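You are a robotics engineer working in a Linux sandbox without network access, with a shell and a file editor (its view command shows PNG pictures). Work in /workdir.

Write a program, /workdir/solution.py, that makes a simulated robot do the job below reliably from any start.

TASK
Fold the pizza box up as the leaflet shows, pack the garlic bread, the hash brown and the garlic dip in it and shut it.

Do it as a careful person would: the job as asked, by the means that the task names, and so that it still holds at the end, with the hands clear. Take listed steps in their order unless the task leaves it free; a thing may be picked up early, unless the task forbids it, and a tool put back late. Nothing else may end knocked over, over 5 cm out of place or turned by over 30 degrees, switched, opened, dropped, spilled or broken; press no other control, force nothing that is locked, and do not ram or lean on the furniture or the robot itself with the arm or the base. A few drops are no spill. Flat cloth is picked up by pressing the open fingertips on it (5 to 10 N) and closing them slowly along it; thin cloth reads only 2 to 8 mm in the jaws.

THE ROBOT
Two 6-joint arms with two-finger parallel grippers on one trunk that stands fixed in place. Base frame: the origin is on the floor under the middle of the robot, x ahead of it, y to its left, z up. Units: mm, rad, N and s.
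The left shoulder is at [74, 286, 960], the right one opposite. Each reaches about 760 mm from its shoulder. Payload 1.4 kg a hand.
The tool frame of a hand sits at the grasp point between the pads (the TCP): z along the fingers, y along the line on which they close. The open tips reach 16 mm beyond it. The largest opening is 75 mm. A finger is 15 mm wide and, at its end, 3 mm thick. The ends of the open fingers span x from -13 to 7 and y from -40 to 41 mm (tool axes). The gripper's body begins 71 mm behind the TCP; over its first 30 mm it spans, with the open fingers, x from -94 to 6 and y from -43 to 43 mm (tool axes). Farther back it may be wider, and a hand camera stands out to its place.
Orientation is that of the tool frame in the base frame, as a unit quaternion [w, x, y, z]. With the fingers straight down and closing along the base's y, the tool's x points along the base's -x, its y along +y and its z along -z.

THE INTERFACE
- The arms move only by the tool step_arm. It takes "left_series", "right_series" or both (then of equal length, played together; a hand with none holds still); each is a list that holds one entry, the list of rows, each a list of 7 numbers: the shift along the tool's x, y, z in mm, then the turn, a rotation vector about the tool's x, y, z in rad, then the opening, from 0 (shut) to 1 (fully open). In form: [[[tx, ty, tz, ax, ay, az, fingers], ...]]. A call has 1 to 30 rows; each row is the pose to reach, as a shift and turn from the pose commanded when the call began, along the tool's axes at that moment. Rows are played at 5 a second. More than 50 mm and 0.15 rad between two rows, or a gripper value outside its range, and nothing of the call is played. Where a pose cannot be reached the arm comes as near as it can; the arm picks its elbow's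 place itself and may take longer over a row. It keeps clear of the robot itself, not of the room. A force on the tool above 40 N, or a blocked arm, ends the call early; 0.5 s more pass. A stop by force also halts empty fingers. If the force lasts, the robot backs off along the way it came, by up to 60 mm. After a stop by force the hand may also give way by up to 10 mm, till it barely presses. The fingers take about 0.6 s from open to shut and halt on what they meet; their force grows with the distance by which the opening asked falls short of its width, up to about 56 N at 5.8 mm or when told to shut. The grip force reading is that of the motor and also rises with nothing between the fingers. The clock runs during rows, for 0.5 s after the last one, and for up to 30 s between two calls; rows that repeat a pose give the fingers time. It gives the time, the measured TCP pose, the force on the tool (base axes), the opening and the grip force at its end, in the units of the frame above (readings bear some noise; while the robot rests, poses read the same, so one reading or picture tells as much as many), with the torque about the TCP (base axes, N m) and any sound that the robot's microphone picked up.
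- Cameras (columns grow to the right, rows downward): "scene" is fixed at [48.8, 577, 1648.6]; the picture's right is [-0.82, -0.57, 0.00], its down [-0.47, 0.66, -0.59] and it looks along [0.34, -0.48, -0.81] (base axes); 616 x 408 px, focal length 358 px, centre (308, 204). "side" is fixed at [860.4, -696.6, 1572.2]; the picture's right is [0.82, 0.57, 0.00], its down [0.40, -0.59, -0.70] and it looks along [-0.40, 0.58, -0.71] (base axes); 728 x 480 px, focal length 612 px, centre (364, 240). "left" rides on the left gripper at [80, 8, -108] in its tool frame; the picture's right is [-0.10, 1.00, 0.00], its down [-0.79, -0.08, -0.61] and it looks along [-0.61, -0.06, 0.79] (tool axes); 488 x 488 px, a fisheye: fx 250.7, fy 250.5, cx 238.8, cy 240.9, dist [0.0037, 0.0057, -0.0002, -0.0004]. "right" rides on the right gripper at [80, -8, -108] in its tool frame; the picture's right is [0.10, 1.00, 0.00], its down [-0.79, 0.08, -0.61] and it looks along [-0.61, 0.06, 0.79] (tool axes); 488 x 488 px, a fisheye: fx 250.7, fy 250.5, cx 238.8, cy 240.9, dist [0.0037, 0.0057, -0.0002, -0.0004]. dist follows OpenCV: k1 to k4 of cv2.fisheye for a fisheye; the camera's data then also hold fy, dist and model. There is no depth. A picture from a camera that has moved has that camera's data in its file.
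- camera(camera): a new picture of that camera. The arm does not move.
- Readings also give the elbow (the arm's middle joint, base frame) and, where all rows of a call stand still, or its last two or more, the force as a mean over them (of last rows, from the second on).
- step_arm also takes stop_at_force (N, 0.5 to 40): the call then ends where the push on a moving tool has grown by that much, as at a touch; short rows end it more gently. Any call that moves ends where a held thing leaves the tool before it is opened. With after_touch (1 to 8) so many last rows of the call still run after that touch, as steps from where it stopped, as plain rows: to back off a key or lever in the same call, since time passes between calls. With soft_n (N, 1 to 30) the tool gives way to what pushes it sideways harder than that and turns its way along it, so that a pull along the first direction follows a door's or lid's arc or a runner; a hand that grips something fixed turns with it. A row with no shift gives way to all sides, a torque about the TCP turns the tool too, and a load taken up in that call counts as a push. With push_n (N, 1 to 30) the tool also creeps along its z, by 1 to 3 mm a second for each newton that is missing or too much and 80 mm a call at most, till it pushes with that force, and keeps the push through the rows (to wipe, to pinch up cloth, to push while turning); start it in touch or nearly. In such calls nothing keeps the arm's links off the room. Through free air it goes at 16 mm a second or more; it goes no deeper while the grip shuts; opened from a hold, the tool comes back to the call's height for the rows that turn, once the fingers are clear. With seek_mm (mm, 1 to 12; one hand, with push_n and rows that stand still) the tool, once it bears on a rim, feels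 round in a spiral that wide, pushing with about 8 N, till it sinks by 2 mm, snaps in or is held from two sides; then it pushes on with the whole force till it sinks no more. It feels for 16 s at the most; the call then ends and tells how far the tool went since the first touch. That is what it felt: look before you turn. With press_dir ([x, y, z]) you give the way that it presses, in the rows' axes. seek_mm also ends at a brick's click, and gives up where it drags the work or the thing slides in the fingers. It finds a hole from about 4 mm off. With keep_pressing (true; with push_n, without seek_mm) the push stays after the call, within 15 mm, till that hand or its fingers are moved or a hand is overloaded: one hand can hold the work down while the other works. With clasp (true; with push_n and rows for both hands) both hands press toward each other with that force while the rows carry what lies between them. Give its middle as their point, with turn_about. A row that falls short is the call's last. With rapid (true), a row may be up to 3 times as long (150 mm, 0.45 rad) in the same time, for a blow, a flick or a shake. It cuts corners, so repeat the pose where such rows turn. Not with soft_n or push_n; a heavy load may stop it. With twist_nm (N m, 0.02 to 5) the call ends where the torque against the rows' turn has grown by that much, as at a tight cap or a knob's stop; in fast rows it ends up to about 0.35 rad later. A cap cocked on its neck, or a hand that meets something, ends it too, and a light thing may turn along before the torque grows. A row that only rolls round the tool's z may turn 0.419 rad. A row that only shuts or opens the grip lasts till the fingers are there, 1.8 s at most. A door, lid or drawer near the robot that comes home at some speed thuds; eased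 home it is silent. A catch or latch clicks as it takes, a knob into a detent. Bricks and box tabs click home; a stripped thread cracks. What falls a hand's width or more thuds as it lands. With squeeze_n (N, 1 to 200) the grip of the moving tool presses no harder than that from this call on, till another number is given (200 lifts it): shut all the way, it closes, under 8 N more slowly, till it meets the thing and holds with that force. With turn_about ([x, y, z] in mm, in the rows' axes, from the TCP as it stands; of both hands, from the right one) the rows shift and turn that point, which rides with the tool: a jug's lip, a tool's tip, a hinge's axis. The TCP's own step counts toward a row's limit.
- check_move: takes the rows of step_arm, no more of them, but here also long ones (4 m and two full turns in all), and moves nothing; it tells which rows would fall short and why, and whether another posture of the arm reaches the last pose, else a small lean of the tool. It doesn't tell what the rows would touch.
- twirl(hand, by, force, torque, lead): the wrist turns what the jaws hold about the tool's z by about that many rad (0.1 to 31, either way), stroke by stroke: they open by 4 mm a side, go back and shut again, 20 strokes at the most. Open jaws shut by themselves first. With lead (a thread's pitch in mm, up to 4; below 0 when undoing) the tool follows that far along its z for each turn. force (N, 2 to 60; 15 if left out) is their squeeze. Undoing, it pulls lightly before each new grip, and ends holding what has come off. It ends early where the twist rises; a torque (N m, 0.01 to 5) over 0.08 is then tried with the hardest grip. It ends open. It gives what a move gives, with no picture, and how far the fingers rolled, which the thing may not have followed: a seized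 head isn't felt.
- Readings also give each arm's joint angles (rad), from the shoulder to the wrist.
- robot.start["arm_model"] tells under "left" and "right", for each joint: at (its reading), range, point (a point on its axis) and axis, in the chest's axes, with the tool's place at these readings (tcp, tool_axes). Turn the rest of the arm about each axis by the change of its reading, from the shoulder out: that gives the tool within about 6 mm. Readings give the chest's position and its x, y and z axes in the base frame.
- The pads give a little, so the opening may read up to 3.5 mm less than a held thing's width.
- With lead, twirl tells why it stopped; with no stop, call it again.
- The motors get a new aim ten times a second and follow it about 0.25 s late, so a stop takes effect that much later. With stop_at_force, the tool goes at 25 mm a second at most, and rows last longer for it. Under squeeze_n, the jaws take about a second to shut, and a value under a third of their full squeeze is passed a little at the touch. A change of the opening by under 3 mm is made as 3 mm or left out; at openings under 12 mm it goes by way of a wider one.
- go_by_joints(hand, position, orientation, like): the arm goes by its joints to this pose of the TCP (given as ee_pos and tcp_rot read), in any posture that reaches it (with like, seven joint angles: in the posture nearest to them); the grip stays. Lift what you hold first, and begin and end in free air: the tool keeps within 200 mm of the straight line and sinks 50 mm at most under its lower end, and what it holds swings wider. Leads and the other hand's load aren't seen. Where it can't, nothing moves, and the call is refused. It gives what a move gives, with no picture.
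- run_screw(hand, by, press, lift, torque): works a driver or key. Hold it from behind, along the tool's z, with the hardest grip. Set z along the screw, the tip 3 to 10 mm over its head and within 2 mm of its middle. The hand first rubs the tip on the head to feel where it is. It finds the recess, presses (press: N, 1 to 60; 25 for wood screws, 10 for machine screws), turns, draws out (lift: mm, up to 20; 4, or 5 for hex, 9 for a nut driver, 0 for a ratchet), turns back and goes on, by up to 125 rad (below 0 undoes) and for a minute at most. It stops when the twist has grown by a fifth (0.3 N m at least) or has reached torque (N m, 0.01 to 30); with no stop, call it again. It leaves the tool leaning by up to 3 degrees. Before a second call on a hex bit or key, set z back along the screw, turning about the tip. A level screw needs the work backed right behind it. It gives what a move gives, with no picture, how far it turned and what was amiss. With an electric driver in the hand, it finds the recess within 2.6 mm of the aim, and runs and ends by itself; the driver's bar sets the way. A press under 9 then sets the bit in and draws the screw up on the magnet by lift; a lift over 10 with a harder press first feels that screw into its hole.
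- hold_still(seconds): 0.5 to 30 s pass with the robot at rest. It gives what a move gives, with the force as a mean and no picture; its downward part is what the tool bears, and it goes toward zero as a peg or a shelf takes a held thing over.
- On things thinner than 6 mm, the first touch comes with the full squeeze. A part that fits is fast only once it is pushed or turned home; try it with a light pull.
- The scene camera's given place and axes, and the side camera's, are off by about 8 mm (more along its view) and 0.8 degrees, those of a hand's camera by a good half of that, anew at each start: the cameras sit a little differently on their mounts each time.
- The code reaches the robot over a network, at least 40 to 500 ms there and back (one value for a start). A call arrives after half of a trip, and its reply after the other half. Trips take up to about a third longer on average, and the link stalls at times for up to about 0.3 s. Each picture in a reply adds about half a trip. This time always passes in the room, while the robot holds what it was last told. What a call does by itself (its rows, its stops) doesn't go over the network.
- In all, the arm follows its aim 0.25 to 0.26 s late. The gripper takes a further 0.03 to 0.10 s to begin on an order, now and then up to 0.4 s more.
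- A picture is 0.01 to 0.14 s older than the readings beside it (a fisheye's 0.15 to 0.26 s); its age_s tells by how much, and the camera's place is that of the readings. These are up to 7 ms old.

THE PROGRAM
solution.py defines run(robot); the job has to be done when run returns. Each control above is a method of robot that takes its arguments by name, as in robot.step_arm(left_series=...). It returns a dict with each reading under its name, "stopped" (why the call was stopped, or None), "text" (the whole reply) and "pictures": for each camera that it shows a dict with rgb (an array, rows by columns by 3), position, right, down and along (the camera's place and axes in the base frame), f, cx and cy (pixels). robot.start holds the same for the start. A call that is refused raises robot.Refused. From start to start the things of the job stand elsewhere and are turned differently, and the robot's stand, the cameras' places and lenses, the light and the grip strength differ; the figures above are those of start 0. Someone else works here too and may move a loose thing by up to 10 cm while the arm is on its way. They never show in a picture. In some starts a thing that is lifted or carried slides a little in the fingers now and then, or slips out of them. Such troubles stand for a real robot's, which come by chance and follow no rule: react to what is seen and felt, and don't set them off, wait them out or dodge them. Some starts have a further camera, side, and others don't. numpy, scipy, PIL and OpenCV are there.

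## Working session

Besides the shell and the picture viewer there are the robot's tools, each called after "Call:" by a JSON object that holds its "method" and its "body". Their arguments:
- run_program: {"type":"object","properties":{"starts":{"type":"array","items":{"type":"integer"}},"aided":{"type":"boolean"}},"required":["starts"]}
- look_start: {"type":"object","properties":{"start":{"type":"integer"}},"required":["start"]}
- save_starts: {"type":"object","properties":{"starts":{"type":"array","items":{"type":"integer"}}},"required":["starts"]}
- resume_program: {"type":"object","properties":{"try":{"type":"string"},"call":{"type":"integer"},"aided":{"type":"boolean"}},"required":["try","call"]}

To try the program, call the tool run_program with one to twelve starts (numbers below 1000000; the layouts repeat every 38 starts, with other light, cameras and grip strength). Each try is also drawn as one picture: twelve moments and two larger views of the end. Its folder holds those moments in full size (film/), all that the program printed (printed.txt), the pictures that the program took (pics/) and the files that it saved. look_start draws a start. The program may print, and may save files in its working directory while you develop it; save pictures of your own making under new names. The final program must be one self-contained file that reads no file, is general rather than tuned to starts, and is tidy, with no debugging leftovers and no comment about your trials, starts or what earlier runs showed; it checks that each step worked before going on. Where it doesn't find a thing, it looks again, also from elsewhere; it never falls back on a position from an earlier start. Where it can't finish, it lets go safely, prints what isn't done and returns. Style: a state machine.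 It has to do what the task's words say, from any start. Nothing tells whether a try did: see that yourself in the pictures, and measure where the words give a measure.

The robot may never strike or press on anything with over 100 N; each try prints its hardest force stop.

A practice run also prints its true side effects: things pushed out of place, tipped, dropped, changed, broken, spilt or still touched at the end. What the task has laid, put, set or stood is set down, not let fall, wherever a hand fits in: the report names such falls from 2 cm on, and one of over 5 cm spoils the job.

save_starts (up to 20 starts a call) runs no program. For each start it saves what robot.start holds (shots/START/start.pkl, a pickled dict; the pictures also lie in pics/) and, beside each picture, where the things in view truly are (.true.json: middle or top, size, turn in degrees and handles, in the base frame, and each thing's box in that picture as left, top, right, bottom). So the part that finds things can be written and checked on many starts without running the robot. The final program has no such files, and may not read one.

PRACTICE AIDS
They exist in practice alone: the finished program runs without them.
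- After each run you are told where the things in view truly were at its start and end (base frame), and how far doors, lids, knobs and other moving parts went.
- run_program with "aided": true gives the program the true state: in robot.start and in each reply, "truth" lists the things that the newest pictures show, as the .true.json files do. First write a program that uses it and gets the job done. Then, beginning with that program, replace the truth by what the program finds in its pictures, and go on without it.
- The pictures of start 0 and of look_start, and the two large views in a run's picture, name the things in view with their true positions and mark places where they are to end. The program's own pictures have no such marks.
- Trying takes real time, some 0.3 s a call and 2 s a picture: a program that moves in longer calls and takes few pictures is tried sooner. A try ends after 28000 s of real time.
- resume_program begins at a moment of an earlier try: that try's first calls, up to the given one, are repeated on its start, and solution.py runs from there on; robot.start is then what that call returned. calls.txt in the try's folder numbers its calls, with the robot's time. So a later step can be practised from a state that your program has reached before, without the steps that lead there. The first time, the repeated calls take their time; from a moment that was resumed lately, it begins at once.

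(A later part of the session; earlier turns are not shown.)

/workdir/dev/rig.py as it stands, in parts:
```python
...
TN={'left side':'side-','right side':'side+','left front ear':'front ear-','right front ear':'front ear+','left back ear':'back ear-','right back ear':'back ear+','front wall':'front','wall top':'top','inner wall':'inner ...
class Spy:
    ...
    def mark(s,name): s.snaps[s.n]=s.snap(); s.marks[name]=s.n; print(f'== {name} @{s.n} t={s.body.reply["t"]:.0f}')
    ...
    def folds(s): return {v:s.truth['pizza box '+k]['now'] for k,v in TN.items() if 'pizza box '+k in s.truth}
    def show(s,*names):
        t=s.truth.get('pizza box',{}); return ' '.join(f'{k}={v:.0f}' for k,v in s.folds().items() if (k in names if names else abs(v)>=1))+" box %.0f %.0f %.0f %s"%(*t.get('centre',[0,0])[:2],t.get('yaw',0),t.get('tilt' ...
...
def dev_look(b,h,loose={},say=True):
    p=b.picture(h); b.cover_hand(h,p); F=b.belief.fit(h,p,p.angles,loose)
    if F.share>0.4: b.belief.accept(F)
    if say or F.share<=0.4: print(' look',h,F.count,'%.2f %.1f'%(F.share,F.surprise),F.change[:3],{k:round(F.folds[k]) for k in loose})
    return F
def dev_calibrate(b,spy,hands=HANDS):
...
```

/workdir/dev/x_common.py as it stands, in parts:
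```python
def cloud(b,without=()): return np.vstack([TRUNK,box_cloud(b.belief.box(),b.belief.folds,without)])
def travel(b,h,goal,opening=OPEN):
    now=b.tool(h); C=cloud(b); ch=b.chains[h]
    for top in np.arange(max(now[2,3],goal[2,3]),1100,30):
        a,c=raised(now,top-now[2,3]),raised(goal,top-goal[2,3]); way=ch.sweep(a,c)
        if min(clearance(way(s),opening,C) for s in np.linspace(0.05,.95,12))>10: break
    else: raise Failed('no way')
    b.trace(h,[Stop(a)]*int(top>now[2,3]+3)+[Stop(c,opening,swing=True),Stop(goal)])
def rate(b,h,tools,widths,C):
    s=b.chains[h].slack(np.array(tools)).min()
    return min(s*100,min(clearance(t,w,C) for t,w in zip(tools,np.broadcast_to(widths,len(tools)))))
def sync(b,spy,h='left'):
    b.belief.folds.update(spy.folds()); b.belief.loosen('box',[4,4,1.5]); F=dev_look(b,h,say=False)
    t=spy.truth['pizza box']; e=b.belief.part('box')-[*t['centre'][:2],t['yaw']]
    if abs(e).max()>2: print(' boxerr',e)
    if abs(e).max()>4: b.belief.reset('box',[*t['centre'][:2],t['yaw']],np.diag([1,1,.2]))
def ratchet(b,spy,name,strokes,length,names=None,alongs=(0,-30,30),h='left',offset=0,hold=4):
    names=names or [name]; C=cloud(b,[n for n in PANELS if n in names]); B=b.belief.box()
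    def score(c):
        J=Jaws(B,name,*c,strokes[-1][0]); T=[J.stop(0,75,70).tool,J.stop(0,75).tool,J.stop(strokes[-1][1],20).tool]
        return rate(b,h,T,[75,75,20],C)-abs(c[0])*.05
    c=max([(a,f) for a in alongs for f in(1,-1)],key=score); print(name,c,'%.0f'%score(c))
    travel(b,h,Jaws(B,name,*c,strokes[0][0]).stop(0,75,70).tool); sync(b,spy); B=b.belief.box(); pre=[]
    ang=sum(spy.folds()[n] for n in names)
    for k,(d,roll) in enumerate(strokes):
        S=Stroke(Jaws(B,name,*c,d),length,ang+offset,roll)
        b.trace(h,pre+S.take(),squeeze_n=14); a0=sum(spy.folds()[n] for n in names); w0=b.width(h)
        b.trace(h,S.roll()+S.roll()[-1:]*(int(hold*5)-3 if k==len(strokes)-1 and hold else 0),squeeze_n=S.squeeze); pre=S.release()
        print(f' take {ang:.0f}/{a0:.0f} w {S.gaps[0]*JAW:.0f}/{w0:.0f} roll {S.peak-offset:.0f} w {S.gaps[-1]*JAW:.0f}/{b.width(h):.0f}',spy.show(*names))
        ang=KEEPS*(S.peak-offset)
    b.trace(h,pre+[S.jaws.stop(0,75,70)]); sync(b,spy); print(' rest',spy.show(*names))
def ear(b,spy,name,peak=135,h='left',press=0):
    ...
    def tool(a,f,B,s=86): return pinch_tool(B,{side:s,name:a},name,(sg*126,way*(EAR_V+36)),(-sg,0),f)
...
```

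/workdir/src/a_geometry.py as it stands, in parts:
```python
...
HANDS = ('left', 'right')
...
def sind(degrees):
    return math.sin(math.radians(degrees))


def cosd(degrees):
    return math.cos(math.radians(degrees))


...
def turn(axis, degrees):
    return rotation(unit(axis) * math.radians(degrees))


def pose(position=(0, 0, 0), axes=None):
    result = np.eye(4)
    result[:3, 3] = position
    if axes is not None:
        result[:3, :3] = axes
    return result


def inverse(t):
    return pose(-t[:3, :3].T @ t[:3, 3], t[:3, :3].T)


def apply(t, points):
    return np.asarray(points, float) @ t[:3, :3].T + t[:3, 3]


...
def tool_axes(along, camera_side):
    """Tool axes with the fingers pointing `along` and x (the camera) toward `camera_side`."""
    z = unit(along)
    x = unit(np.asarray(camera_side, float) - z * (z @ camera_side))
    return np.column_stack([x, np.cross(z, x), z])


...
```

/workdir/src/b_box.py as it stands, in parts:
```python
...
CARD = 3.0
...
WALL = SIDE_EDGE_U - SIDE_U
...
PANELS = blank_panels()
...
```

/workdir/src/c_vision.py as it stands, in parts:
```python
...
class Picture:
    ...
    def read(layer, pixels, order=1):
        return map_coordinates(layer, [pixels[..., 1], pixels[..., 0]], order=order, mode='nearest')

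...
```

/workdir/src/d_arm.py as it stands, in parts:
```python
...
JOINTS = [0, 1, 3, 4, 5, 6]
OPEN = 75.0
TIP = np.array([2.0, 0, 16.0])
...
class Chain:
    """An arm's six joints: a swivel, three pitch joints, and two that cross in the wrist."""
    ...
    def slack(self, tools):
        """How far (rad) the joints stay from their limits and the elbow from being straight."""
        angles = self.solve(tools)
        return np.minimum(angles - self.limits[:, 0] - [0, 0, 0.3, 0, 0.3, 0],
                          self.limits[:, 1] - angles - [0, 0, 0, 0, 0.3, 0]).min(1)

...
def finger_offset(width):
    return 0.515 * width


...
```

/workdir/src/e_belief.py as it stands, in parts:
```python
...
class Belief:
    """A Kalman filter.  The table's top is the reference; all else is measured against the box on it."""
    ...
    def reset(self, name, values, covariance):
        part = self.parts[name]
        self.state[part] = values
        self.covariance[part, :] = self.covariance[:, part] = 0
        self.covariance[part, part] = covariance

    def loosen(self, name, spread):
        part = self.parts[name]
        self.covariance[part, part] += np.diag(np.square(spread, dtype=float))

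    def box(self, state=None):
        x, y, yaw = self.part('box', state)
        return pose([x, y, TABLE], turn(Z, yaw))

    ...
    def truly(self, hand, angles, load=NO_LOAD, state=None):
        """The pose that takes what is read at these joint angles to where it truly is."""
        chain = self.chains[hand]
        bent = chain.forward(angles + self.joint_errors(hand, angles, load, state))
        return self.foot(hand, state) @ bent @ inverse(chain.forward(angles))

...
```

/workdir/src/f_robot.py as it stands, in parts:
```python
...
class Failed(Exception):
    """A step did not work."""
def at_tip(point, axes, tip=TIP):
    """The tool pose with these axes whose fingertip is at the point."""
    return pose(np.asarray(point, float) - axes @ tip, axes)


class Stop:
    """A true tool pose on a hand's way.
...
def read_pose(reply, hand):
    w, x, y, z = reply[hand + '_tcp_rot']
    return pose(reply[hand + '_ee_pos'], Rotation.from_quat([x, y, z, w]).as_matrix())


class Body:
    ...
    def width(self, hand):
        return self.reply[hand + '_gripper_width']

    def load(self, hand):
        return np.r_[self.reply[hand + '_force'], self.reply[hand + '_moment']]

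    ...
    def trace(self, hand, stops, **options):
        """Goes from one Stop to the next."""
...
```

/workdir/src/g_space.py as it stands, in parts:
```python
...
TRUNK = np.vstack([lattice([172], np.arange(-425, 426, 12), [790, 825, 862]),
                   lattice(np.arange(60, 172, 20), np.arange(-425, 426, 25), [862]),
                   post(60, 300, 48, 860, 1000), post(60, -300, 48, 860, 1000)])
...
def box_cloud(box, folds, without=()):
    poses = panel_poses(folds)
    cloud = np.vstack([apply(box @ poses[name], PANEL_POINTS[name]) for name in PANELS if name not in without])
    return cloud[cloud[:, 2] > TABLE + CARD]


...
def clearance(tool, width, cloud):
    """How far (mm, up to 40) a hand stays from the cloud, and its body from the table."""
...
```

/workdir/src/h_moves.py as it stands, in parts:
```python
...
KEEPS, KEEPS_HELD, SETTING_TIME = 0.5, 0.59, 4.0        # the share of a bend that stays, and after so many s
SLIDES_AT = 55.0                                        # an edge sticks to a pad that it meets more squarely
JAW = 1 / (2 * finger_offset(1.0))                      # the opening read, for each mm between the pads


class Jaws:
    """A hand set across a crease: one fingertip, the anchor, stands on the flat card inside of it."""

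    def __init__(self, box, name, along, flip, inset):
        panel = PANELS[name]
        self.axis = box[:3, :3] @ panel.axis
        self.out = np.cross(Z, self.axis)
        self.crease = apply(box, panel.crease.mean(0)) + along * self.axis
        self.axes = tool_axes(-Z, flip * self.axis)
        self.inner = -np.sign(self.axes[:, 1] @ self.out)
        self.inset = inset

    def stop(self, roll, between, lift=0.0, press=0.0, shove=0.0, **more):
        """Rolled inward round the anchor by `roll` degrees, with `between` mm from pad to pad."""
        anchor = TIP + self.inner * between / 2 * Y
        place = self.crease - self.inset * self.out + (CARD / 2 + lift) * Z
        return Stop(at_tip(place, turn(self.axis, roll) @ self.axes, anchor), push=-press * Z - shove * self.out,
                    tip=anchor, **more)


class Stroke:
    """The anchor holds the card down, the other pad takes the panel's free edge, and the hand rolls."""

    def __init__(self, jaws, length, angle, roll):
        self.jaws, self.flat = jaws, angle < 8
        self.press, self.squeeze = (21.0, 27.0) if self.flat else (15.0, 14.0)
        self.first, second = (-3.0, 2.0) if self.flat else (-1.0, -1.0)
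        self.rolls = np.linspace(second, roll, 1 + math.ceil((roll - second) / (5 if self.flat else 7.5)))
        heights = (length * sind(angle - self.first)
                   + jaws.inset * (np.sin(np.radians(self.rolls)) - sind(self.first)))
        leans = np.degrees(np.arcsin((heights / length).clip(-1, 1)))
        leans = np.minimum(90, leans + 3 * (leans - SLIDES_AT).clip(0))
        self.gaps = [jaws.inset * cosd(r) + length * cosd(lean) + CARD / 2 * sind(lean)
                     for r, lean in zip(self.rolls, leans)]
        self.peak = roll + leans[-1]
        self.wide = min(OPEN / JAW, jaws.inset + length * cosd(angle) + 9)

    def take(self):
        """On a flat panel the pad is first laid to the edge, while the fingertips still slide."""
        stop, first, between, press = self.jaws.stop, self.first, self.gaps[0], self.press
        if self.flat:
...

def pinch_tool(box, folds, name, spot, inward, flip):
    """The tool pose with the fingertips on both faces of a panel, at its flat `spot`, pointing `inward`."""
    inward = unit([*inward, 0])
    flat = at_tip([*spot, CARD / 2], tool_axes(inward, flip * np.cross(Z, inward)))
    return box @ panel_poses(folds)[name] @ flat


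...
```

```bash
cd /workdir
python3 - <<'P'
s=open('/workdir/src/h_moves.py').read()
a=s.index('class Jaws:'); z=s.index('def pinch_tool')
new='''class Jaws:
    """A hand set across a crease: one fingertip, the anchor, stands on the flat card inside of it."""

    def __init__(self, box, name, along, flip, inset):
        panel = PANELS[name]
        self.axis = box[:3, :3] @ panel.axis
        self.out = np.cross(Z, self.axis)
        self.axes = tool_axes(-Z, flip * self.axis)
        self.inner = -np.sign(self.axes[:, 1] @ self.out)
        self.anchor = apply(box, panel.crease.mean(0)) + along * self.axis - inset * self.out + CARD / 2 * Z
        self.inset = inset

    def stop(self, roll, between, lift=0.0, press=0.0, shove=0.0, **more):
        """Rolled inward round the anchor by `roll` degrees, with `between` mm from pad to pad."""
        tip = TIP + self.inner * between / 2 * Y
        return Stop(at_tip(self.anchor + lift * Z, turn(self.axis, roll) @ self.axes, tip),
                    push=-press * Z - shove * self.out, tip=tip, **more)

    def roll_of(self, tool):
        return math.degrees(math.asin(tool[:3, 2] @ self.out))

    def follow(self, tool, between):
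        """Takes over how far the anchor has slid across the crease, with the card or on it."""
        self.anchor = self.anchor + self.out * ((apply(tool, TIP + self.inner * between / 2 * Y) - self.anchor) @ self.out)


class Stroke:
    """The anchor holds the card down, the other pad takes the panel's free edge, and the hand rolls."""

    def __init__(self, body, hand, jaws, length, angle):
        self.body, self.hand, self.jaws, self.length, self.angle = body, hand, jaws, length, angle
        self.between = jaws.inset + length * cosd(angle) + CARD / 2 * sind(angle)
        self.wide = min(WIDEST, self.between + 6 + 0.1 * angle)

    def go(self, stops, **options):
        self.body.trace(self.hand, stops, **options)

    def felt(self):
        """The roll, the gap between the pads, and how hard the hand presses and shoves."""
        force = self.body.load(self.hand)[:3]
        return (self.jaws.roll_of(self.body.tool(self.hand)), self.body.width(self.hand) / JAW,
                force[2], force @ self.jaws.out)

    def gripping(self):
        return self.body.reply[self.hand + '_gripper_force'] > 6

    def landing(self, roll):
        stop = self.jaws.stop
        return [stop(roll, self.wide, 9, opening=self.wide * JAW), stop(roll, self.wide, 5),
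                stop(roll, self.wide, 0, 2, rows=2)]

    def stiff(self, last_roll, squeeze):
        """For a fresh crease.  It takes all the friction there is, so press and shove are kept right step by step."""
        stop, between, order, press, shove = self.jaws.stop, self.between - 1, -3.5, 19.0, 0.0
        self.go(self.landing(order) + [stop(order, between, 0, 2, opening=between * JAW, rows=2),
                                       stop(order, between, 0, press, rows=3)], squeeze_n=17)
        press += np.clip(FULL_PRESS - self.felt()[2], -8, 8)
        self.go([stop(order, between, 0, press, rows=2), stop(order, between - 1, 0, press, opening=0, rows=2)])
        for step in range(9):
            roll, between, pressed, shoved = self.felt()
            if roll > last_roll or between < self.between - 22 or not self.gripping():
                break
            press += 0.6 * np.clip(FULL_PRESS - pressed, -10, 5)
            shove += (0, 3, 2)[step] if step < 3 else np.clip(0.7 * (0.3 * FULL_PRESS - shoved), -3, 2)
            order += 6 if step < 2 else 8
            self.go([stop(order, between + 1, 0, press, shove, rows=2)], squeeze_n=squeeze if step else 17)

    def easy(self, last_roll, hold=0.0):
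        """For a crease that has been bent before."""
        stop, press = self.jaws.stop, 16.0
        rolls = np.linspace(-1, last_roll, 1 + math.ceil((last_roll + 1) / 7.5))
        leans = self.leans(rolls)
        gaps = [self.jaws.inset * cosd(roll) + self.length * cosd(lean) + CARD / 2 * sind(lean)
                for roll, lean in zip(rolls, leans)]
        rolling = [stop(roll, between, 0, press) for roll, between in zip(rolls, gaps)]
        self.go(self.landing(-1) + [stop(-1, self.wide, 0, press, rows=2), stop(-1, gaps[0], 0, press, opening=0, rows=3)]
                + rolling + rolling[-1:] * round(5 * hold), squeeze_n=15)

    def leans(self, rolls):
        """The panel's angle to the line of the jaws, at these rolls."""
        heights = sind(self.angle + 1) + self.jaws.inset / self.length * np.sin(np.radians(rolls + 1))
        leans = np.degrees(np.arcsin(heights.clip(-1, 1)))
        return np.minimum(90, leans + 3 * (leans - SLIDES_AT).clip(0))

    def release(self):
        roll, between = self.felt()[:2]
        self.jaws.follow(self.body.tool(self.hand), between)
        stop, wide = self.jaws.stop, min(WIDEST, between + 45)
        self.go([stop(roll, wide, 0, 11, opening=wide * JAW, rows=2), stop(0.7 * roll, WIDEST, 9, opening=OPEN),
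                 stop(0, WIDEST, 12), stop(0, WIDEST, 72)])


'''
s=s[:a]+new+s[z:]
s=s.replace("# the opening read, for each mm between the pads\n","# the opening read, for each mm between the pads\nWIDEST = OPEN / JAW\nFULL_PRESS = 27.0                                       # N; well under the force at which the arm stops\n")
open('/workdir/src/h_moves.py','w').write(s)
s=open('/workdir/dev/x_common.py').read()
a=s.index('def ratchet'); z=s.index('def ear')
new='''def ratchet(b,spy,name,length,goal,top=40,names=None,alongs=(0,-30,30),h='left',offset=0,hold=4,d=23,tries=6):
    names=names or [name]
    for k in range(tries):
        ang=sum(spy.folds()[n] for n in names)
        if ang>=goal: break
        C=cloud(b,names); B=b.belief.box(); dd=min(d,71.5-length*cosd(ang+offset))
        def score(c):
            J=Jaws(B,name,*c,dd); T=[J.stop(0,75,70).tool,J.stop(0,75).tool,J.stop(top,20).tool]
            return rate(b,h,T,[75,75,20],C)-abs(c[0])*.05
        if k==0:
            c=max([(a,f) for a in alongs for f in(1,-1)],key=score); print(name,c,'%.0f'%score(c),end=' ')
            travel(b,h,Jaws(B,name,*c,dd).stop(0,75,70).tool); sync(b,spy); B=b.belief.box()
        S=Stroke(b,h,Jaws(B,name,*c,dd),length,ang+offset)
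        try:
            if ang<16: S.stiff(22 if ang<5 else 32,20)
            else: S.easy(top,hold if ang+offset>28 else 0)
        except Failed as e: print(str(e)[20:80])
        print('| %s r%.0f w%.0f P%.0f S%.0f'%('+'.join('%.0f'%spy.folds()[n] for n in names),*S.felt()),end=' ')
        S.release(); sync(b,spy); print('->','+'.join('%.0f'%spy.folds()[n] for n in names),end=' ')
    print(spy.show('x'))
'''
s=s[:a]+new+s[z:]
s=s.replace("b.belief.loosen('box',[4,4,1.5]); F=dev_look(b,h,say=False)","b.belief.loosen('box',[8,8,2]); F=dev_look(b,h,say=False)").replace("if abs(e).max()>2: print(' boxerr',e)","if abs(e).max()>3: print('(boxerr',e,')',end='')").replace("abs(e).max()>4:","abs(e).max()>5:")
open('/workdir/dev/x_common.py','w').write(s)
P
cat > dev/e20.py <<'E'
def experiment(b,spy):
    dev_calibrate(b,spy,['left']); spy.mark('cal')
    ratchet(b,spy,'side+',WALL,68)
    ratchet(b,spy,'side-',WALL,68); spy.mark('sides')
    ear(b,spy,'front ear+'); spy.mark('e1')
    ear(b,spy,'back ear+',press=4); spy.mark('e2')
E
dev/mk dev/e20.py; python3 dev/fake.py 35 | tail -14 | cut -c1-200
```

```text
LIMIT -1.1095196631915736
 w 0.0 side+=0 front ear+=-0 box 405 235 -11 
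 bent side+=0 front ear+=-0 box 405 235 -11 
LIMIT -1.0983408043194338
 rest side+=0 front ear+=-0 box 405 235 -11 
== e1 @48 t=122
back ear+ (-1, 135) 22
LIMIT -1.2539517302493277
LIMIT -1.1096990199836563
 w 0.0 side+=0 back ear+=0 box 405 235 -11 
 bent side+=0 back ear+=0 box 405 235 -11 
LIMIT -1.0985325970577124
 rest side+=0 back ear+=0 box 405 235 -11 
== e2 @53 t=142
```

Call:
{"method": "run_program", "body": {"starts": [17,35], "aided": true}}

```text
start 17: the program ran to its end; ended at 99 s after 48 calls; force stops 1, the hardest at 40 N; side effects: none; picture: runs/027_start17/film.png
truly, at the start (base frame, mm): pizza box middle [364.0, 249.0, 741.0], turned -5.0 degrees; garlic bread middle [362.0, -241.0, 760.0], turned -176.0 degrees; pizza box inside top [364.0, 250.0, 743.0], turned -5.0 degrees; hash brown middle [372.0, -151.0, 759.0], turned 174.0 degrees; garlic dip middle [353.0, -68.0, 764.0], turned -168.0 degrees; order board middle [362.0, -156.0, 745.0], turned 180.0 degrees; pizza box inner wall middle [347.0, 65.0, 741.0], turned to 0.0 degrees (shut 90.0, open 0.0); pizza box left front ear middle [227.0, 128.0, 741.0], turned to 0.0 degrees (shut 90.0, open 0.0); pizza box wall top middle [349.0, 91.0, 741.0], turned to -0.0 degrees (shut 90.0, open 0.0); pizza box front wall middle [352.0, 119.0, 741.0], turned to -0.0 degrees (shut 90.0, open 0.0); pizza box left side middle [238.0, 260.0, 741.0], turned to 0.0 degrees (shut 90.0, open 0.0); pizza box right front ear middle [477.0, 105.0, 741.0], turned to -0.0 degrees (shut 90.0, open 0.0); pizza box right side middle [489.0, 237.0, 741.0], turned to 0.0 degrees (shut 90.0, open 0.0); pizza box left back ear middle [250.0, 390.0, 741.0], turned to 0.0 degrees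 (shut 90.0, open 0.0); pizza box back wall middle [375.0, 379.0, 741.0], turned to -0.0 degrees (shut 90.0, open 0.0); pizza box right back ear middle [500.0, 367.0, 741.0], turned to 0.0 degrees (shut 90.0, open 0.0)
truly, at the end (base frame, mm): pizza box middle [269.0, 267.0, 741.0], turned -8.0 degrees; garlic bread middle [362.0, -241.0, 760.0], turned -176.0 degrees; pizza box inside top [269.0, 269.0, 743.0], turned -8.0 degrees; hash brown middle [372.0, -151.0, 759.0], turned 174.0 degrees; garlic dip middle [353.0, -68.0, 764.0], turned -168.0 degrees; order board middle [362.0, -156.0, 745.0], turned 180.0 degrees; pizza box inner wall middle [243.0, 84.0, 742.0], turned to -0.0 degrees (shut 90.0, open 0.0); pizza box right side middle [392.0, 250.0, 750.0], turned to 21.0 degrees (shut 90.0, open 0.0); pizza box right front ear middle [373.0, 119.0, 750.0], turned to 0.0 degrees (shut 90.0, open 0.0); pizza box wall top middle [247.0, 111.0, 742.0], turned to -0.0 degrees (shut 90.0, open 0.0); pizza box front wall middle [251.0, 138.0, 742.0], turned to 0.2 degrees (shut 90.0, open 0.0); pizza box right back ear middle [410.0, 379.0, 750.0], turned to 0.1 degrees (shut 90.0, open 0.0); pizza box back wall middle [287.0, 397.0, 742.0], turned to 0.1 degrees (shut 90.0, open 0.0); pizza box left side middle [144.0, 285.0, 742.0], turned to 0.0 degrees (shut 90.0, open 0.0); pizza box left front ear middle [126.0, 154.0, 741.0], turned to -0.1 degrees (shut 90.0, open 0.0); pizza box left back ear middle [163.0, 414.0, 742.0], turned to 0.1 degrees (shut 90.0, open 0.0)
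truly, parts that move: pizza box inner wall turns from 90 (shut) to 0 (open) degrees: 0 at the start, 0 to 0 on the way, -0 at the end; pizza box left front ear turns from 90 (shut) to 0 (open) degrees: 0 at the start, -0.1 to 0 on the way, -0.1 at the end; pizza box wall top turns from 90 (shut) to 0 (open) degrees: -0 at the start, -0 to -0 on the way, -0 at the end; pizza box front wall turns from 90 (shut) to 0 (open) degrees: -0 at the start, -0 to 0.4 on the way, 0.2 at the end; pizza box left side turns from 90 (shut) to 0 (open) degrees: 0 at the start, 0 to 0 on the way, 0 at the end; pizza box right front ear turns from 90 (shut) to 0 (open) degrees: -0 at the start, -0 to 0.1 on the way, 0 at the end; pizza box right side turns from 90 (shut) to 0 (open) degrees: 0 at the start, 0 to 39.8 on the way, 21 at the end; pizza box left back ear turns from 90 (shut) to 0 (open) degrees: 0 at the start, 0 to 0.1 on the way, 0.1 at the end
box [364.1 249.3  -5. ]  box 364 249 -5 
== cal @9 t=12
side+ (0, 1) 37 | 4 r15 w45 P24 S5 -> 4 | 36 r23 w53 P22 S10 -> 12 | 40 r24 w47 P23 S10 -> 16 | 37 r16 w46 P22 S8 -> 16 | 19 r38 w36 P9 S5 -> 19 : stopped in row 17 (left hand): the force on the tool passe
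| 21 r32 w54 P-0 S-0 -> 21  box 269 267 -8 
side- (0, 1) -11 FAILED the left arm stopped: left hand out of reach, approached as far as the arm can: row 10 (row 10: joint 4 at its end (1 is at the shoulder); short by 9.0 mm and 0.07 rad)

start 35: the program ran to its end; ended at 106 s after 49 calls; force stops 2, the hardest at 40 N; side effects: none; picture: runs/027_start35/film.png
truly, at the start (base frame, mm): pizza box middle [405.0, 235.0, 741.0], turned -11.0 degrees; garlic bread middle [444.0, -226.0, 760.0], turned -170.0 degrees; pizza box inside top [406.0, 237.0, 743.0], turned -11.0 degrees; hash brown middle [444.0, -136.0, 759.0], turned -180.0 degrees; garlic dip middle [415.0, -56.0, 764.0], turned -162.0 degrees; pizza box left front ear middle [257.0, 129.0, 741.0], turned to -0.0 degrees (shut 90.0, open 0.0); pizza box front wall middle [380.0, 107.0, 741.0], turned to -0.0 degrees (shut 90.0, open 0.0); pizza box wall top middle [375.0, 80.0, 741.0], turned to 0.0 degrees (shut 90.0, open 0.0); pizza box inner wall middle [370.0, 53.0, 741.0], turned to 0.0 degrees (shut 90.0, open 0.0); pizza box left side middle [282.0, 259.0, 741.0], turned to 0.0 degrees (shut 90.0, open 0.0); pizza box right front ear middle [503.0, 81.0, 741.0], turned to -0.0 degrees (shut 90.0, open 0.0); order board middle [435.0, -142.0, 745.0], turned -174.0 degrees; pizza box right side middle [529.0, 211.0, 741.0], turned to 0.0 degrees (shut 90.0, open 0.0); pizza box left back ear middle [307.0, 387.0, 741.0], turned to 0.0 degrees (shut 90.0, open 0.0); pizza box back wall middle [431.0, 363.0, 741.0], turned to -0.0 degrees (shut 90.0, open 0.0); pizza box right back ear middle [554.0, 339.0, 741.0], turned to 0.0 degrees (shut 90.0, open 0.0)
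truly, at the end (base frame, mm): pizza box middle [317.0, 260.0, 741.0], turned -13.0 degrees; garlic bread middle [444.0, -226.0, 760.0], turned -170.0 degrees; pizza box inside top [317.0, 262.0, 743.0], turned -13.0 degrees; hash brown middle [444.0, -136.0, 759.0], turned -180.0 degrees; garlic dip middle [415.0, -56.0, 764.0], turned -162.0 degrees; pizza box left side middle [194.0, 289.0, 742.0], turned to 0.2 degrees (shut 90.0, open 0.0); pizza box left back ear middle [224.0, 416.0, 742.0], turned to 0.3 degrees (shut 90.0, open 0.0); pizza box left front ear middle [164.0, 160.0, 742.0], turned to 0.1 degrees (shut 90.0, open 0.0); pizza box back wall middle [346.0, 388.0, 742.0], turned to 0.1 degrees (shut 90.0, open 0.0); pizza box front wall middle [287.0, 133.0, 742.0], turned to 0.5 degrees (shut 90.0, open 0.0); pizza box wall top middle [281.0, 106.0, 742.0], turned to -0.2 degrees (shut 90.0, open 0.0); pizza box inner wall middle [275.0, 80.0, 742.0], turned to -0.2 degrees (shut 90.0, open 0.0); pizza box right side middle [438.0, 232.0, 747.0], turned to 12.2 degrees (shut 90.0, open 0.0); pizza box left lid wing middle [262.0, 540.0, 742.0], turned to -0.0 degrees (shut 90.0, open 0.0); order board middle [435.0, -142.0, 745.0], turned -174.0 degrees; pizza box right back ear middle [468.0, 359.0, 747.0], turned to 1.0 degrees (shut 90.0, open 0.0)
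truly, parts that move: pizza box left front ear turns from 90 (shut) to 0 (open) degrees: -0 at the start, -0 to 0.3 on the way, 0.1 at the end; pizza box front wall turns from 90 (shut) to 0 (open) degrees: -0 at the start, -0 to 0.5 on the way, 0.5 at the end; pizza box wall top turns from 90 (shut) to 0 (open) degrees: 0 at the start, -0.3 to 0 on the way, -0.2 at the end; pizza box inner wall turns from 90 (shut) to 0 (open) degrees: 0 at the start, -0.2 to 0 on the way, -0.2 at the end; pizza box left side turns from 90 (shut) to 0 (open) degrees: 0 at the start, 0 to 0.2 on the way, 0.2 at the end; pizza box right front ear turns from 90 (shut) to 0 (open) degrees: -0 at the start, -0 to 1.8 on the way, 0.9 at the end; pizza box right side turns from 90 (shut) to 0 (open) degrees: 0 at the start, 0 to 31 on the way, 12.2 at the end; pizza box left back ear turns from 90 (shut) to 0 (open) degrees: 0 at the start, 0 to 0.3 on the way, 0.3 at the end
box [404.  235.3 -11. ]  box 405 235 -11 
== cal @9 t=14
side+ (0, 1) 37 : stopped in row 2 (left hand): the force on the tool passed
| 8 r23 w35 P4 S2 -> 7 | 1 r0 w0 P27 S0 -> 6 | 31 r22 w46 P26 S7 -> 12 : stopped in row 4 (left hand): the force on the tool passed
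| 10 r-6 w77 P2 S1 -> 10 | 29 r16 w46 P23 S5 -> 12 | 31 r16 w46 P23 S6 -> 12  box 317 260 -13 
side- (0, -1) -6 FAILED the left arm stopped: left hand out of reach, approached as far as the arm can: row 9 (row 9: the arm would meet the robot's body; short by 7.0 mm and 0.0 rad)
```

```bash
cd /workdir; cat > dev/calls.py <<'E'
import sys
exec(open('/workdir/dev/lib.py').read())
D=pickle.load(open(glob.glob(f'/workdir/runs/{sys.argv[1]}*/log.pkl')[0],'rb')); a,z=int(sys.argv[2]),int(sys.argv[3]); h=sys.argv[4] if len(sys.argv)>4 else 'left'; names=sys.argv[5:]
snap=pickle.loads(D['snaps'][min([k for k in D['snaps'] if k>=z] or [max(D['snaps'])])])
ch={k:Chain(D['model'][k],np.array([0,0,960.])) for k in HANDS}; bel=Belief(ch); vars(bel).update(snap['belief']); NT={v:'pizza box '+k for k,v in TN.items()}
f=lambda v:','.join('%.0f'%x for x in v)
for e in D['log']:
    if a<=e['n']<=z and e['name']!='camera' and (h+'_series' in e['kw'] or e['name']!='step_arm'):
        r=e['reply']; ang=np.array(r[h+'_joint angles'])[JOINTS]; ld=np.r_[r[h+'_force'],r[h+'_moment']]
        T=bel.truly(h,ang,ld)@read_pose(r,h); t=e.get('true',{}).get('pizza box'); B=pose([*t['centre'][:2],740],turn(Z,t['yaw'])) if t else bel.box(); T=inverse(B)@T; w=r[h+'_gripper_width']
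        print(e['n'],f(apply(T,TIP+Y*finger_offset(w))),'/',f(apply(T,TIP-Y*finger_offset(w))),'z',f(np.degrees(np.arcsin(T[:2,2]))),'w%.0f g%.0f'%(w,r[h+'_gripper_force']),'F',f(ld[:3]@B[:3,:3]),'box',t and f([*t['centre'][:2],t['yaw']]),f([e['true'][NT[n]]['now'] for n in names]),'STOP'*bool(r['stopped']))
E
python3 dev/calls.py 027_start35 10 48 left side+; echo; python3 dev/calls.py 027_start17 10 46 left side+
```

```text
10 76,-0,72 / 153,-0,73 z 0,0 w75 g0 F 1,-0,0 box 405,235,-11 0 
12 84,-0,5 / 154,0,2 z -2,-0 w68 g0 F 1,-0,25 box 405,235,-11 0 
13 85,-0,4 / 147,-0,1 z -3,-0 w60 g13 F -3,1,26 box 406,235,-11 0 
14 85,0,4 / 146,1,9 z 5,0 w60 g14 F 1,-1,25 box 406,235,-11 9 
15 84,0,3 / 144,0,14 z 10,1 w59 g18 F 4,0,26 box 406,235,-11 17 
16 92,1,4 / 143,1,20 z 18,0 w52 g10 F 7,-1,24 box 401,237,-11 23 
17 102,3,6 / 135,3,20 z 23,1 w34 g0 F 2,0,4 box 396,238,-12 8 STOP
18 93,-0,67 / 170,-0,62 z -3,1 w75 g0 F -2,-1,-1 box 393,239,-11 7 
20 73,-2,4 / 142,-2,-1 z -5,-1 w68 g0 F -6,2,30 box 391,240,-12 1 
21 129,-0,3 / 129,-0,3 z 0,-0 w0 g19 F 0,2,27 box 391,240,-12 1 
22 123,0,64 / 200,1,60 z -3,1 w75 g0 F -2,0,-1 box 386,241,-12 6 
24 77,-2,3 / 147,-3,-2 z -4,-0 w68 g0 F -5,0,30 box 386,241,-12 6 
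25 86,-2,3 / 146,-2,0 z -3,-0 w58 g14 F 1,1,27 box 386,241,-12 6 
26 86,-0,3 / 146,-0,7 z 4,0 w58 g15 F 3,1,27 box 386,241,-12 14 
27 86,-0,4 / 144,-0,14 z 10,1 w57 g18 F 7,-0,22 box 386,241,-12 22 
28 87,1,1 / 142,1,15 z 14,0 w54 g14 F 7,-0,25 box 368,246,-13 27 
29 98,1,1 / 141,2,18 z 22,1 w45 g8 F 7,-0,26 box 360,247,-13 31 
30 90,1,67 / 166,1,63 z -3,1 w74 g0 F 2,1,-1 box 358,247,-12 12 
32 71,1,10 / 147,2,3 z -6,1 w74 g0 F 1,0,2 box 356,248,-13 10 STOP
33 76,-1,74 / 153,0,74 z -0,0 w74 g0 F 1,-0,-1 box 353,248,-13 10 
35 84,-1,4 / 154,-1,1 z -2,-0 w68 g0 F -1,-0,22 box 353,248,-13 10 
36 86,-2,5 / 147,-2,2 z -2,-1 w59 g14 F -0,0,28 box 356,248,-13 10 
37 84,-2,4 / 144,-2,8 z 4,-0 w58 g15 F 1,-1,26 box 356,248,-13 19 
38 86,-2,4 / 143,-2,14 z 10,-0 w56 g16 F 5,-2,26 box 356,248,-13 27 
39 98,-2,2 / 142,-2,15 z 16,1 w44 g20 F 5,-1,23 box 340,253,-13 29 
40 98,-1,75 / 175,-0,75 z -0,-0 w75 g0 F 0,0,-0 box 340,253,-13 12 
42 82,-1,5 / 153,-1,2 z -2,-1 w69 g0 F -4,-1,26 box 340,253,-13 12 
43 82,-1,5 / 145,-1,2 z -2,-0 w61 g15 F 0,0,26 box 342,253,-13 12 
44 83,-1,5 / 144,-1,9 z 4,-0 w60 g13 F 0,-0,26 box 342,253,-13 21 
45 90,-0,4 / 144,-0,14 z 10,0 w52 g15 F 5,-0,25 box 338,254,-13 28 
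46 98,0,4 / 142,0,17 z 16,1 w44 g20 F 6,-1,23 box 321,259,-13 31 
47 99,-2,74 / 176,-2,74 z -0,0 w75 g0 F -0,1,-2 box 317,260,-13 12 

10 78,1,74 / 155,1,74 z -0,0 w75 g0 F 0,0,1 box 364,249,-5 0 
12 84,-1,4 / 154,-0,1 z -2,-0 w68 g0 F -5,0,23 box 364,249,-5 0 
13 83,-1,4 / 150,-1,1 z -2,-1 w65 g14 F 1,-0,29 box 365,249,-5 0 
14 83,-0,3 / 149,-0,7 z 4,-0 w65 g15 F 0,-0,25 box 365,249,-5 9 
15 83,0,3 / 148,0,14 z 10,-0 w64 g16 F 6,-2,21 box 365,249,-5 16 
16 84,-0,3 / 127,-0,15 z 15,-0 w43 g0 F 5,-3,24 box 363,250,-5 4 
17 83,2,72 / 160,3,72 z 0,-0 w75 g0 F -0,0,-1 box 363,250,-5 4 
19 84,1,4 / 155,2,2 z -2,-0 w68 g0 F 0,0,25 box 363,250,-5 4 
20 85,1,4 / 151,0,2 z -2,-0 w64 g15 F 1,0,26 box 364,250,-5 5 
21 84,1,4 / 150,1,8 z 4,0 w64 g16 F 1,1,24 box 364,250,-5 14 
22 82,2,3 / 147,2,13 z 9,0 w63 g16 F 3,0,24 box 364,250,-5 22 
23 89,3,3 / 146,4,20 z 17,1 w58 g13 F 7,-1,24 box 357,251,-6 30 
24 96,4,1 / 144,4,21 z 23,1 w51 g7 F 10,-0,22 box 346,252,-6 36 
25 102,1,74 / 180,3,74 z 0,-0 w75 g0 F 2,0,-0 box 342,252,-6 12 
27 86,0,4 / 156,1,1 z -2,-1 w69 g1 F 1,-0,23 box 342,252,-6 12 
28 86,0,4 / 150,1,2 z -2,-1 w62 g16 F 0,-1,27 box 344,252,-6 12 
29 85,0,4 / 149,1,8 z 4,-0 w62 g15 F 0,-1,25 box 344,252,-6 21 
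30 86,2,3 / 147,3,14 z 10,-0 w60 g14 F 6,-1,24 box 344,252,-6 29 
31 91,0,1 / 144,0,15 z 15,0 w54 g10 F 7,-1,23 box 328,256,-6 34 
32 102,2,1 / 144,2,20 z 24,1 w46 g10 F 10,-1,23 box 320,257,-6 40 
33 107,1,73 / 184,4,73 z -0,-0 w75 g0 F -0,-0,-0 box 314,260,-8 16 
35 86,1,4 / 155,2,1 z -2,-0 w67 g1 F 1,1,22 box 315,260,-8 16 
36 86,0,4 / 149,1,1 z -2,-0 w61 g14 F 1,1,26 box 316,260,-8 16 
37 85,1,3 / 147,1,8 z 4,0 w60 g13 F -1,-0,27 box 316,260,-8 25 
38 90,1,3 / 145,2,13 z 11,0 w54 g13 F 4,-1,26 box 316,260,-8 32 
39 100,2,0 / 144,3,13 z 16,1 w44 g9 F 8,-1,22 box 299,262,-8 37 
40 102,-2,74 / 179,-2,74 z -0,-0 w75 g0 F 1,1,-1 box 298,262,-7 16 
42 97,3,4 / 125,4,26 z 38,2 w35 g0 F 5,-1,9 box 282,265,-8 19 
43 96,1,72 / 173,3,71 z -0,-0 w75 g0 F -1,1,-1 box 282,265,-8 19 
45 93,3,4 / 140,4,34 z 32,1 w53 g0 F -0,-0,-0 box 269,267,-8 21 STOP
46 90,3,66 / 167,3,64 z -1,0 w75 g0 F 0,1,-0 box 269,267,-8 21 
```

```bash
cd /workdir
python3 - <<'P'
s=open('/workdir/src/h_moves.py').read()
a=s.index('class Jaws:'); z=s.index('def pinch_tool')
new='''class Jaws:
    """A hand set across a crease: one fingertip, the anchor, stands on the flat card inside of it."""

    def __init__(self, box, name, along, flip):
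        panel = PANELS[name]
        self.axis = box[:3, :3] @ panel.axis
        self.out = np.cross(Z, self.axis)
        self.axes = tool_axes(-Z, flip * self.axis)
        self.inner = -np.sign(self.axes[:, 1] @ self.out)
        self.corner = apply(box, panel.crease.mean(0)) + along * self.axis + CARD / 2 * Z

    def stop(self, roll, inset, between, lift=0.0, press=0.0, shove=0.0, **more):
        """Rolled inward round the anchor by `roll` degrees, with `between` mm from pad to pad."""
        tip = TIP + self.inner * between / 2 * Y
        return Stop(at_tip(self.corner - inset * self.out + lift * Z, turn(self.axis, roll) @ self.axes, tip),
                    push=-press * Z - shove * self.out, tip=tip, **more)


class Stroke:
    """The anchor holds the card down, the other pad takes the panel's free edge, and the hand rolls.

    On the way the anchor slides into the corner of the crease.  A steep panel slides up the pad
    and ends pinched by its faces.
    """

    def __init__(self, body, hand, jaws, length, angle):
        self.body, self.hand, self.jaws, self.angle = body, hand, jaws, angle
        self.span = length * cosd(angle) + CARD / 2 * sind(angle)
        self.inset, self.between = INSET, INSET + self.span
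        self.order, self.press, self.wanted = -3.5, 18.0, FULL_PRESS if angle < 15 else 22.0
        self.roll = 0.0

    def stop(self, **more):
        return self.jaws.stop(self.order, self.inset, self.between, 0, self.press, **more)

    def go(self, stops, **options):
        """Moves, then feels how far the hand has rolled, where the anchor is, and how hard it presses."""
        body, hand = self.body, self.hand
        body.trace(hand, stops, **options)
        self.roll = math.degrees(math.asin(body.tool(hand)[:3, 2] @ self.jaws.out))
        self.between = body.width(hand) / JAW + 1
        self.inset = np.clip(self.between - self.span, 2, INSET)
        self.press += 0.7 * np.clip(self.wanted - body.load(hand)[2], -10, 7)

    def pinching(self):
        return 1 < self.body.width(self.hand) < 7

    def gripping(self):
        return self.body.reply[self.hand + '_gripper_force'] > 5 and self.body.width(self.hand) > 1

    def take(self):
        """The pad is laid to the edge while the fingertips still slide; then the anchor is pressed down."""
        stop, order, between = self.jaws.stop, self.order, self.between
        wide = between + 12 + 0.1 * self.angle
        self.go([stop(order, INSET + 3, wide, 9, opening=wide * JAW), stop(order, INSET + 3, wide, 5),
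                 stop(order, INSET + 3, wide, 0, 2, rows=2), stop(order, INSET, between, 0, 2, opening=between * JAW, rows=2),
                 self.stop(rows=3)], squeeze_n=17)
        self.go([self.stop(rows=2), self.stop(opening=0, rows=2)])

    def turn_to(self, order, squeeze, shove=0.0, cornered=False):
        first, inset, between, stops = self.order, self.inset, self.between, []
        count = math.ceil(abs(order - first) / (4 if order < 30 else 7))
        for k in range(1, count + 1):
            self.order = first + (order - first) * k / count
            self.inset = inset + (2 - inset) * min(1, k / 3) * cornered
            self.between = between + self.inset - inset
            stops.append(self.stop(shove=shove))
        self.go(stops, squeeze_n=squeeze)

    def pinch(self):
        self.order, self.inset, self.between = 0.0, 2, CARD
        self.go([self.stop(rows=7)], squeeze_n=45)

    def hold(self, roll):
        """Makes up for the wrist's give, and lets the crease set."""
        self.order += np.clip(roll - self.roll, -8, 8)
        self.go([self.stop(rows=2), self.stop(rows=round(5 * SETTING_TIME) - 4)])

    def release(self):
        jaws, roll = self.jaws, self.roll
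        anchor = apply(self.body.tool(self.hand), TIP + jaws.inner * self.between / 2 * Y)
        inset, wide = (jaws.corner - anchor) @ jaws.out, min(WIDEST, self.between + 45)
        self.body.trace(self.hand, [jaws.stop(roll, inset, wide, 0, 9, opening=wide * JAW, rows=2),
                                    jaws.stop(0.7 * roll, inset + 5, WIDEST, 9, opening=OPEN),
                                    jaws.stop(0, inset + 15, WIDEST, 12), jaws.stop(0, inset + 15, WIDEST, 72)])


'''
s=s[:a]+new+s[z:]
s=s.replace("SLIDES_AT = 55.0                                        # an edge sticks to a pad that it meets more squarely\n","").replace("FULL_PRESS = 27.0 ","INSET = 14.0\nFULL_PRESS = 26.0 ")
open('/workdir/src/h_moves.py','w').write(s)
s=open('/workdir/dev/x_common.py').read()
a=s.index('def ratchet'); z=s.index('def ear')
new='''def ratchet(b,spy,name,length,goal,peak=130,names=None,alongs=(0,-30,30),h='left',offset=0,top=50,tries=6):
    names=names or [name]; A=lambda:'+'.join('%.0f'%spy.folds()[n] for n in names)
    for k in range(tries):
        ang=sum(spy.folds()[n] for n in names)+offset
        if ang>=goal: break
        C=cloud(b,names); B=b.belief.box()
        def score(c):
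            J=Jaws(B,name,*c); T=[J.stop(0,17,75,70).tool,J.stop(0,17,75).tool,J.stop(top+6,2,40).tool,J.stop(peak-85,2,3).tool]
            return rate(b,h,T,[75,75,40,3],C)-abs(c[0])*.05
        if k==0:
            c=max([(a,f) for a in alongs for f in(1,-1)],key=score); print(name,c,'%.0f'%score(c),end=' ')
            if score(c)<0: raise Failed('no room')
            travel(b,h,Jaws(B,name,*c).stop(0,17,75,70).tool); sync(b,spy); B=b.belief.box()
        S=Stroke(b,h,Jaws(B,name,*c),length,ang)
        def say(): print('[%s r%.0f w%.0f P%.0f]'%(A(),S.roll,b.width(h),b.load(h)[2]),end='')
        try:
            S.take()
            if ang<15:
                S.turn_to(4,17); S.turn_to(13,19,2); say()
                if S.gripping(): S.turn_to(26,26,1,True); say()
            elif ang>33: S.pinch(); say()
            else: S.turn_to(20,20,0,True); say()
            if S.gripping():
                last=peak-90 if ang>33 else top
                S.turn_to(last+4,26); say()
                if S.gripping(): S.hold(last); say()
        except Failed as e: print(str(e)[20:50],end='')
        S.release(); sync(b,spy); print('->',A(),spy.show('x'))
'''
s=s[:a]+new+s[z:]
s=s.replace("b.belief.loosen('box',[8,8,2]); F=dev_look(b,h,say=False)\n    t=spy.truth['pizza box'];","t=spy.truth['pizza box']; b.belief.reset('box',[*t['centre'][:2],t['yaw']],np.diag([9,9,1.])); F=dev_look(b,h,say=False)\n    t=spy.truth['pizza box'];")
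open('/workdir/dev/x_common.py','w').write(s)
P
cat > dev/e20.py <<'E'
def experiment(b,spy):
    dev_calibrate(b,spy,['left']); spy.mark('cal')
    ratchet(b,spy,'side+',WALL,68,tries=5)
    ratchet(b,spy,'side-',WALL,68,tries=5); spy.mark('sides')
    if min(spy.folds()['side+'],spy.folds()['side-'])<60: return
    ear(b,spy,'front ear+'); spy.mark('e1')
    ear(b,spy,'back ear+',press=4); spy.mark('e2')
E
dev/mk dev/e20.py; python3 dev/fake.py 35 | tail -6 | cut -c1-200;  python3 dev/fake.py 17 | grep side
```

```text
side+ (0, 1) 22 [0 r-4 w0 P0]-> 0  box 405 235 -11 
[0 r-4 w0 P0]-> 0  box 405 235 -11 
[0 r-4 w0 P0]-> 0  box 405 235 -11 
[0 r-4 w0 P0]-> 0  box 405 235 -11 
[0 r-4 w0 P0]-> 0  box 405 235 -11 
side- (0, 1) -7 FAILED no room
side+ (0, 1) 22 [0 r-3 w0 P-0]-> 0  box 364 249 -5 
side- (30, -1) 7 [0 r2 w0 P-0]-> 0  box 364 249 -5 
== sides @57 t=110
```

```bash
cd /workdir; cat > dev/t4.py <<'E'
exec(open('/workdir/dev/lib.py').read())
S=pickle.load(open('/workdir/shots/17/start.pkl','rb')); ch=Chain(S['arm_model']['left'],np.array(S['chest position'])); print(np.degrees(ch.limits).T)
def maxroll(B,name,al,fl,folds={}):
    J=Jaws(B,name,al,fl); C=np.vstack([TRUNK,box_cloud(B,folds,[name])])
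    if clearance(J.stop(0,17,75).tool,75,C)<3: return -2
    for r in range(0,75,2):
        T=J.stop(r,2,40).tool
        if ch.slack(T[None])[0]<0.03: return r-2
    return r
for name in ('side-','side+'):
  for yaw in (0,-12,12):
    print(name,yaw,[max(maxroll(pose([x,280,740],turn(Z,yaw)),name,a,f) for a in(0,-40,40) for f in(1,-1)) for x in range(340,481,20)])
E
python3 dev/t4.py
```

```text
[[-148.  -88.    2.  -88.    2. -118.]
 [ 173.  118.  175.   88.  178.  118.]]
side- 0 [-2, -2, 56, 52, 50, 46, 42, 40]
side- -12 [-2, 58, 56, 54, 50, 46, 44, 40]
side- 12 [-2, 58, 58, 54, 52, 48, 44, 42]
side+ 0 [64, 66, 68, 70, 72, 74, 74, -2]
side+ -12 [64, 66, 68, 70, 72, 74, 74, -2]
side+ 12 [68, 70, 72, 72, 74, 74, 74, 74]
```

```bash
cd /workdir; python3 - <<'P'
s=open('/workdir/dev/x_common.py').read()
s=s.replace("""            c=max([(a,f) for a in alongs for f in(1,-1)],key=score); print(name,c,'%.0f'%score(c),end=' ')
            if score(c)<0: raise Failed('no room')
""","""            for top in range(top,30,-4):
                c=max([(a,f) for a in alongs for f in(1,-1)],key=score)
                if score(c)>3: break
            else: raise Failed('no room')
            print(name,c,top,'%.0f'%score(c),end=' ')
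""")
open('/workdir/dev/x_common.py','w').write(s)
P
dev/mk dev/e20.py; python3 dev/fake.py 35 | grep side
```

```text
side+ (0, 1) 50 22 [0 r-4 w0 P0]-> 0  box 405 235 -11 
side- (0, 1) 42 11 [0 r2 w0 P0]-> 0  box 405 235 -11 
== sides @57 t=113
```

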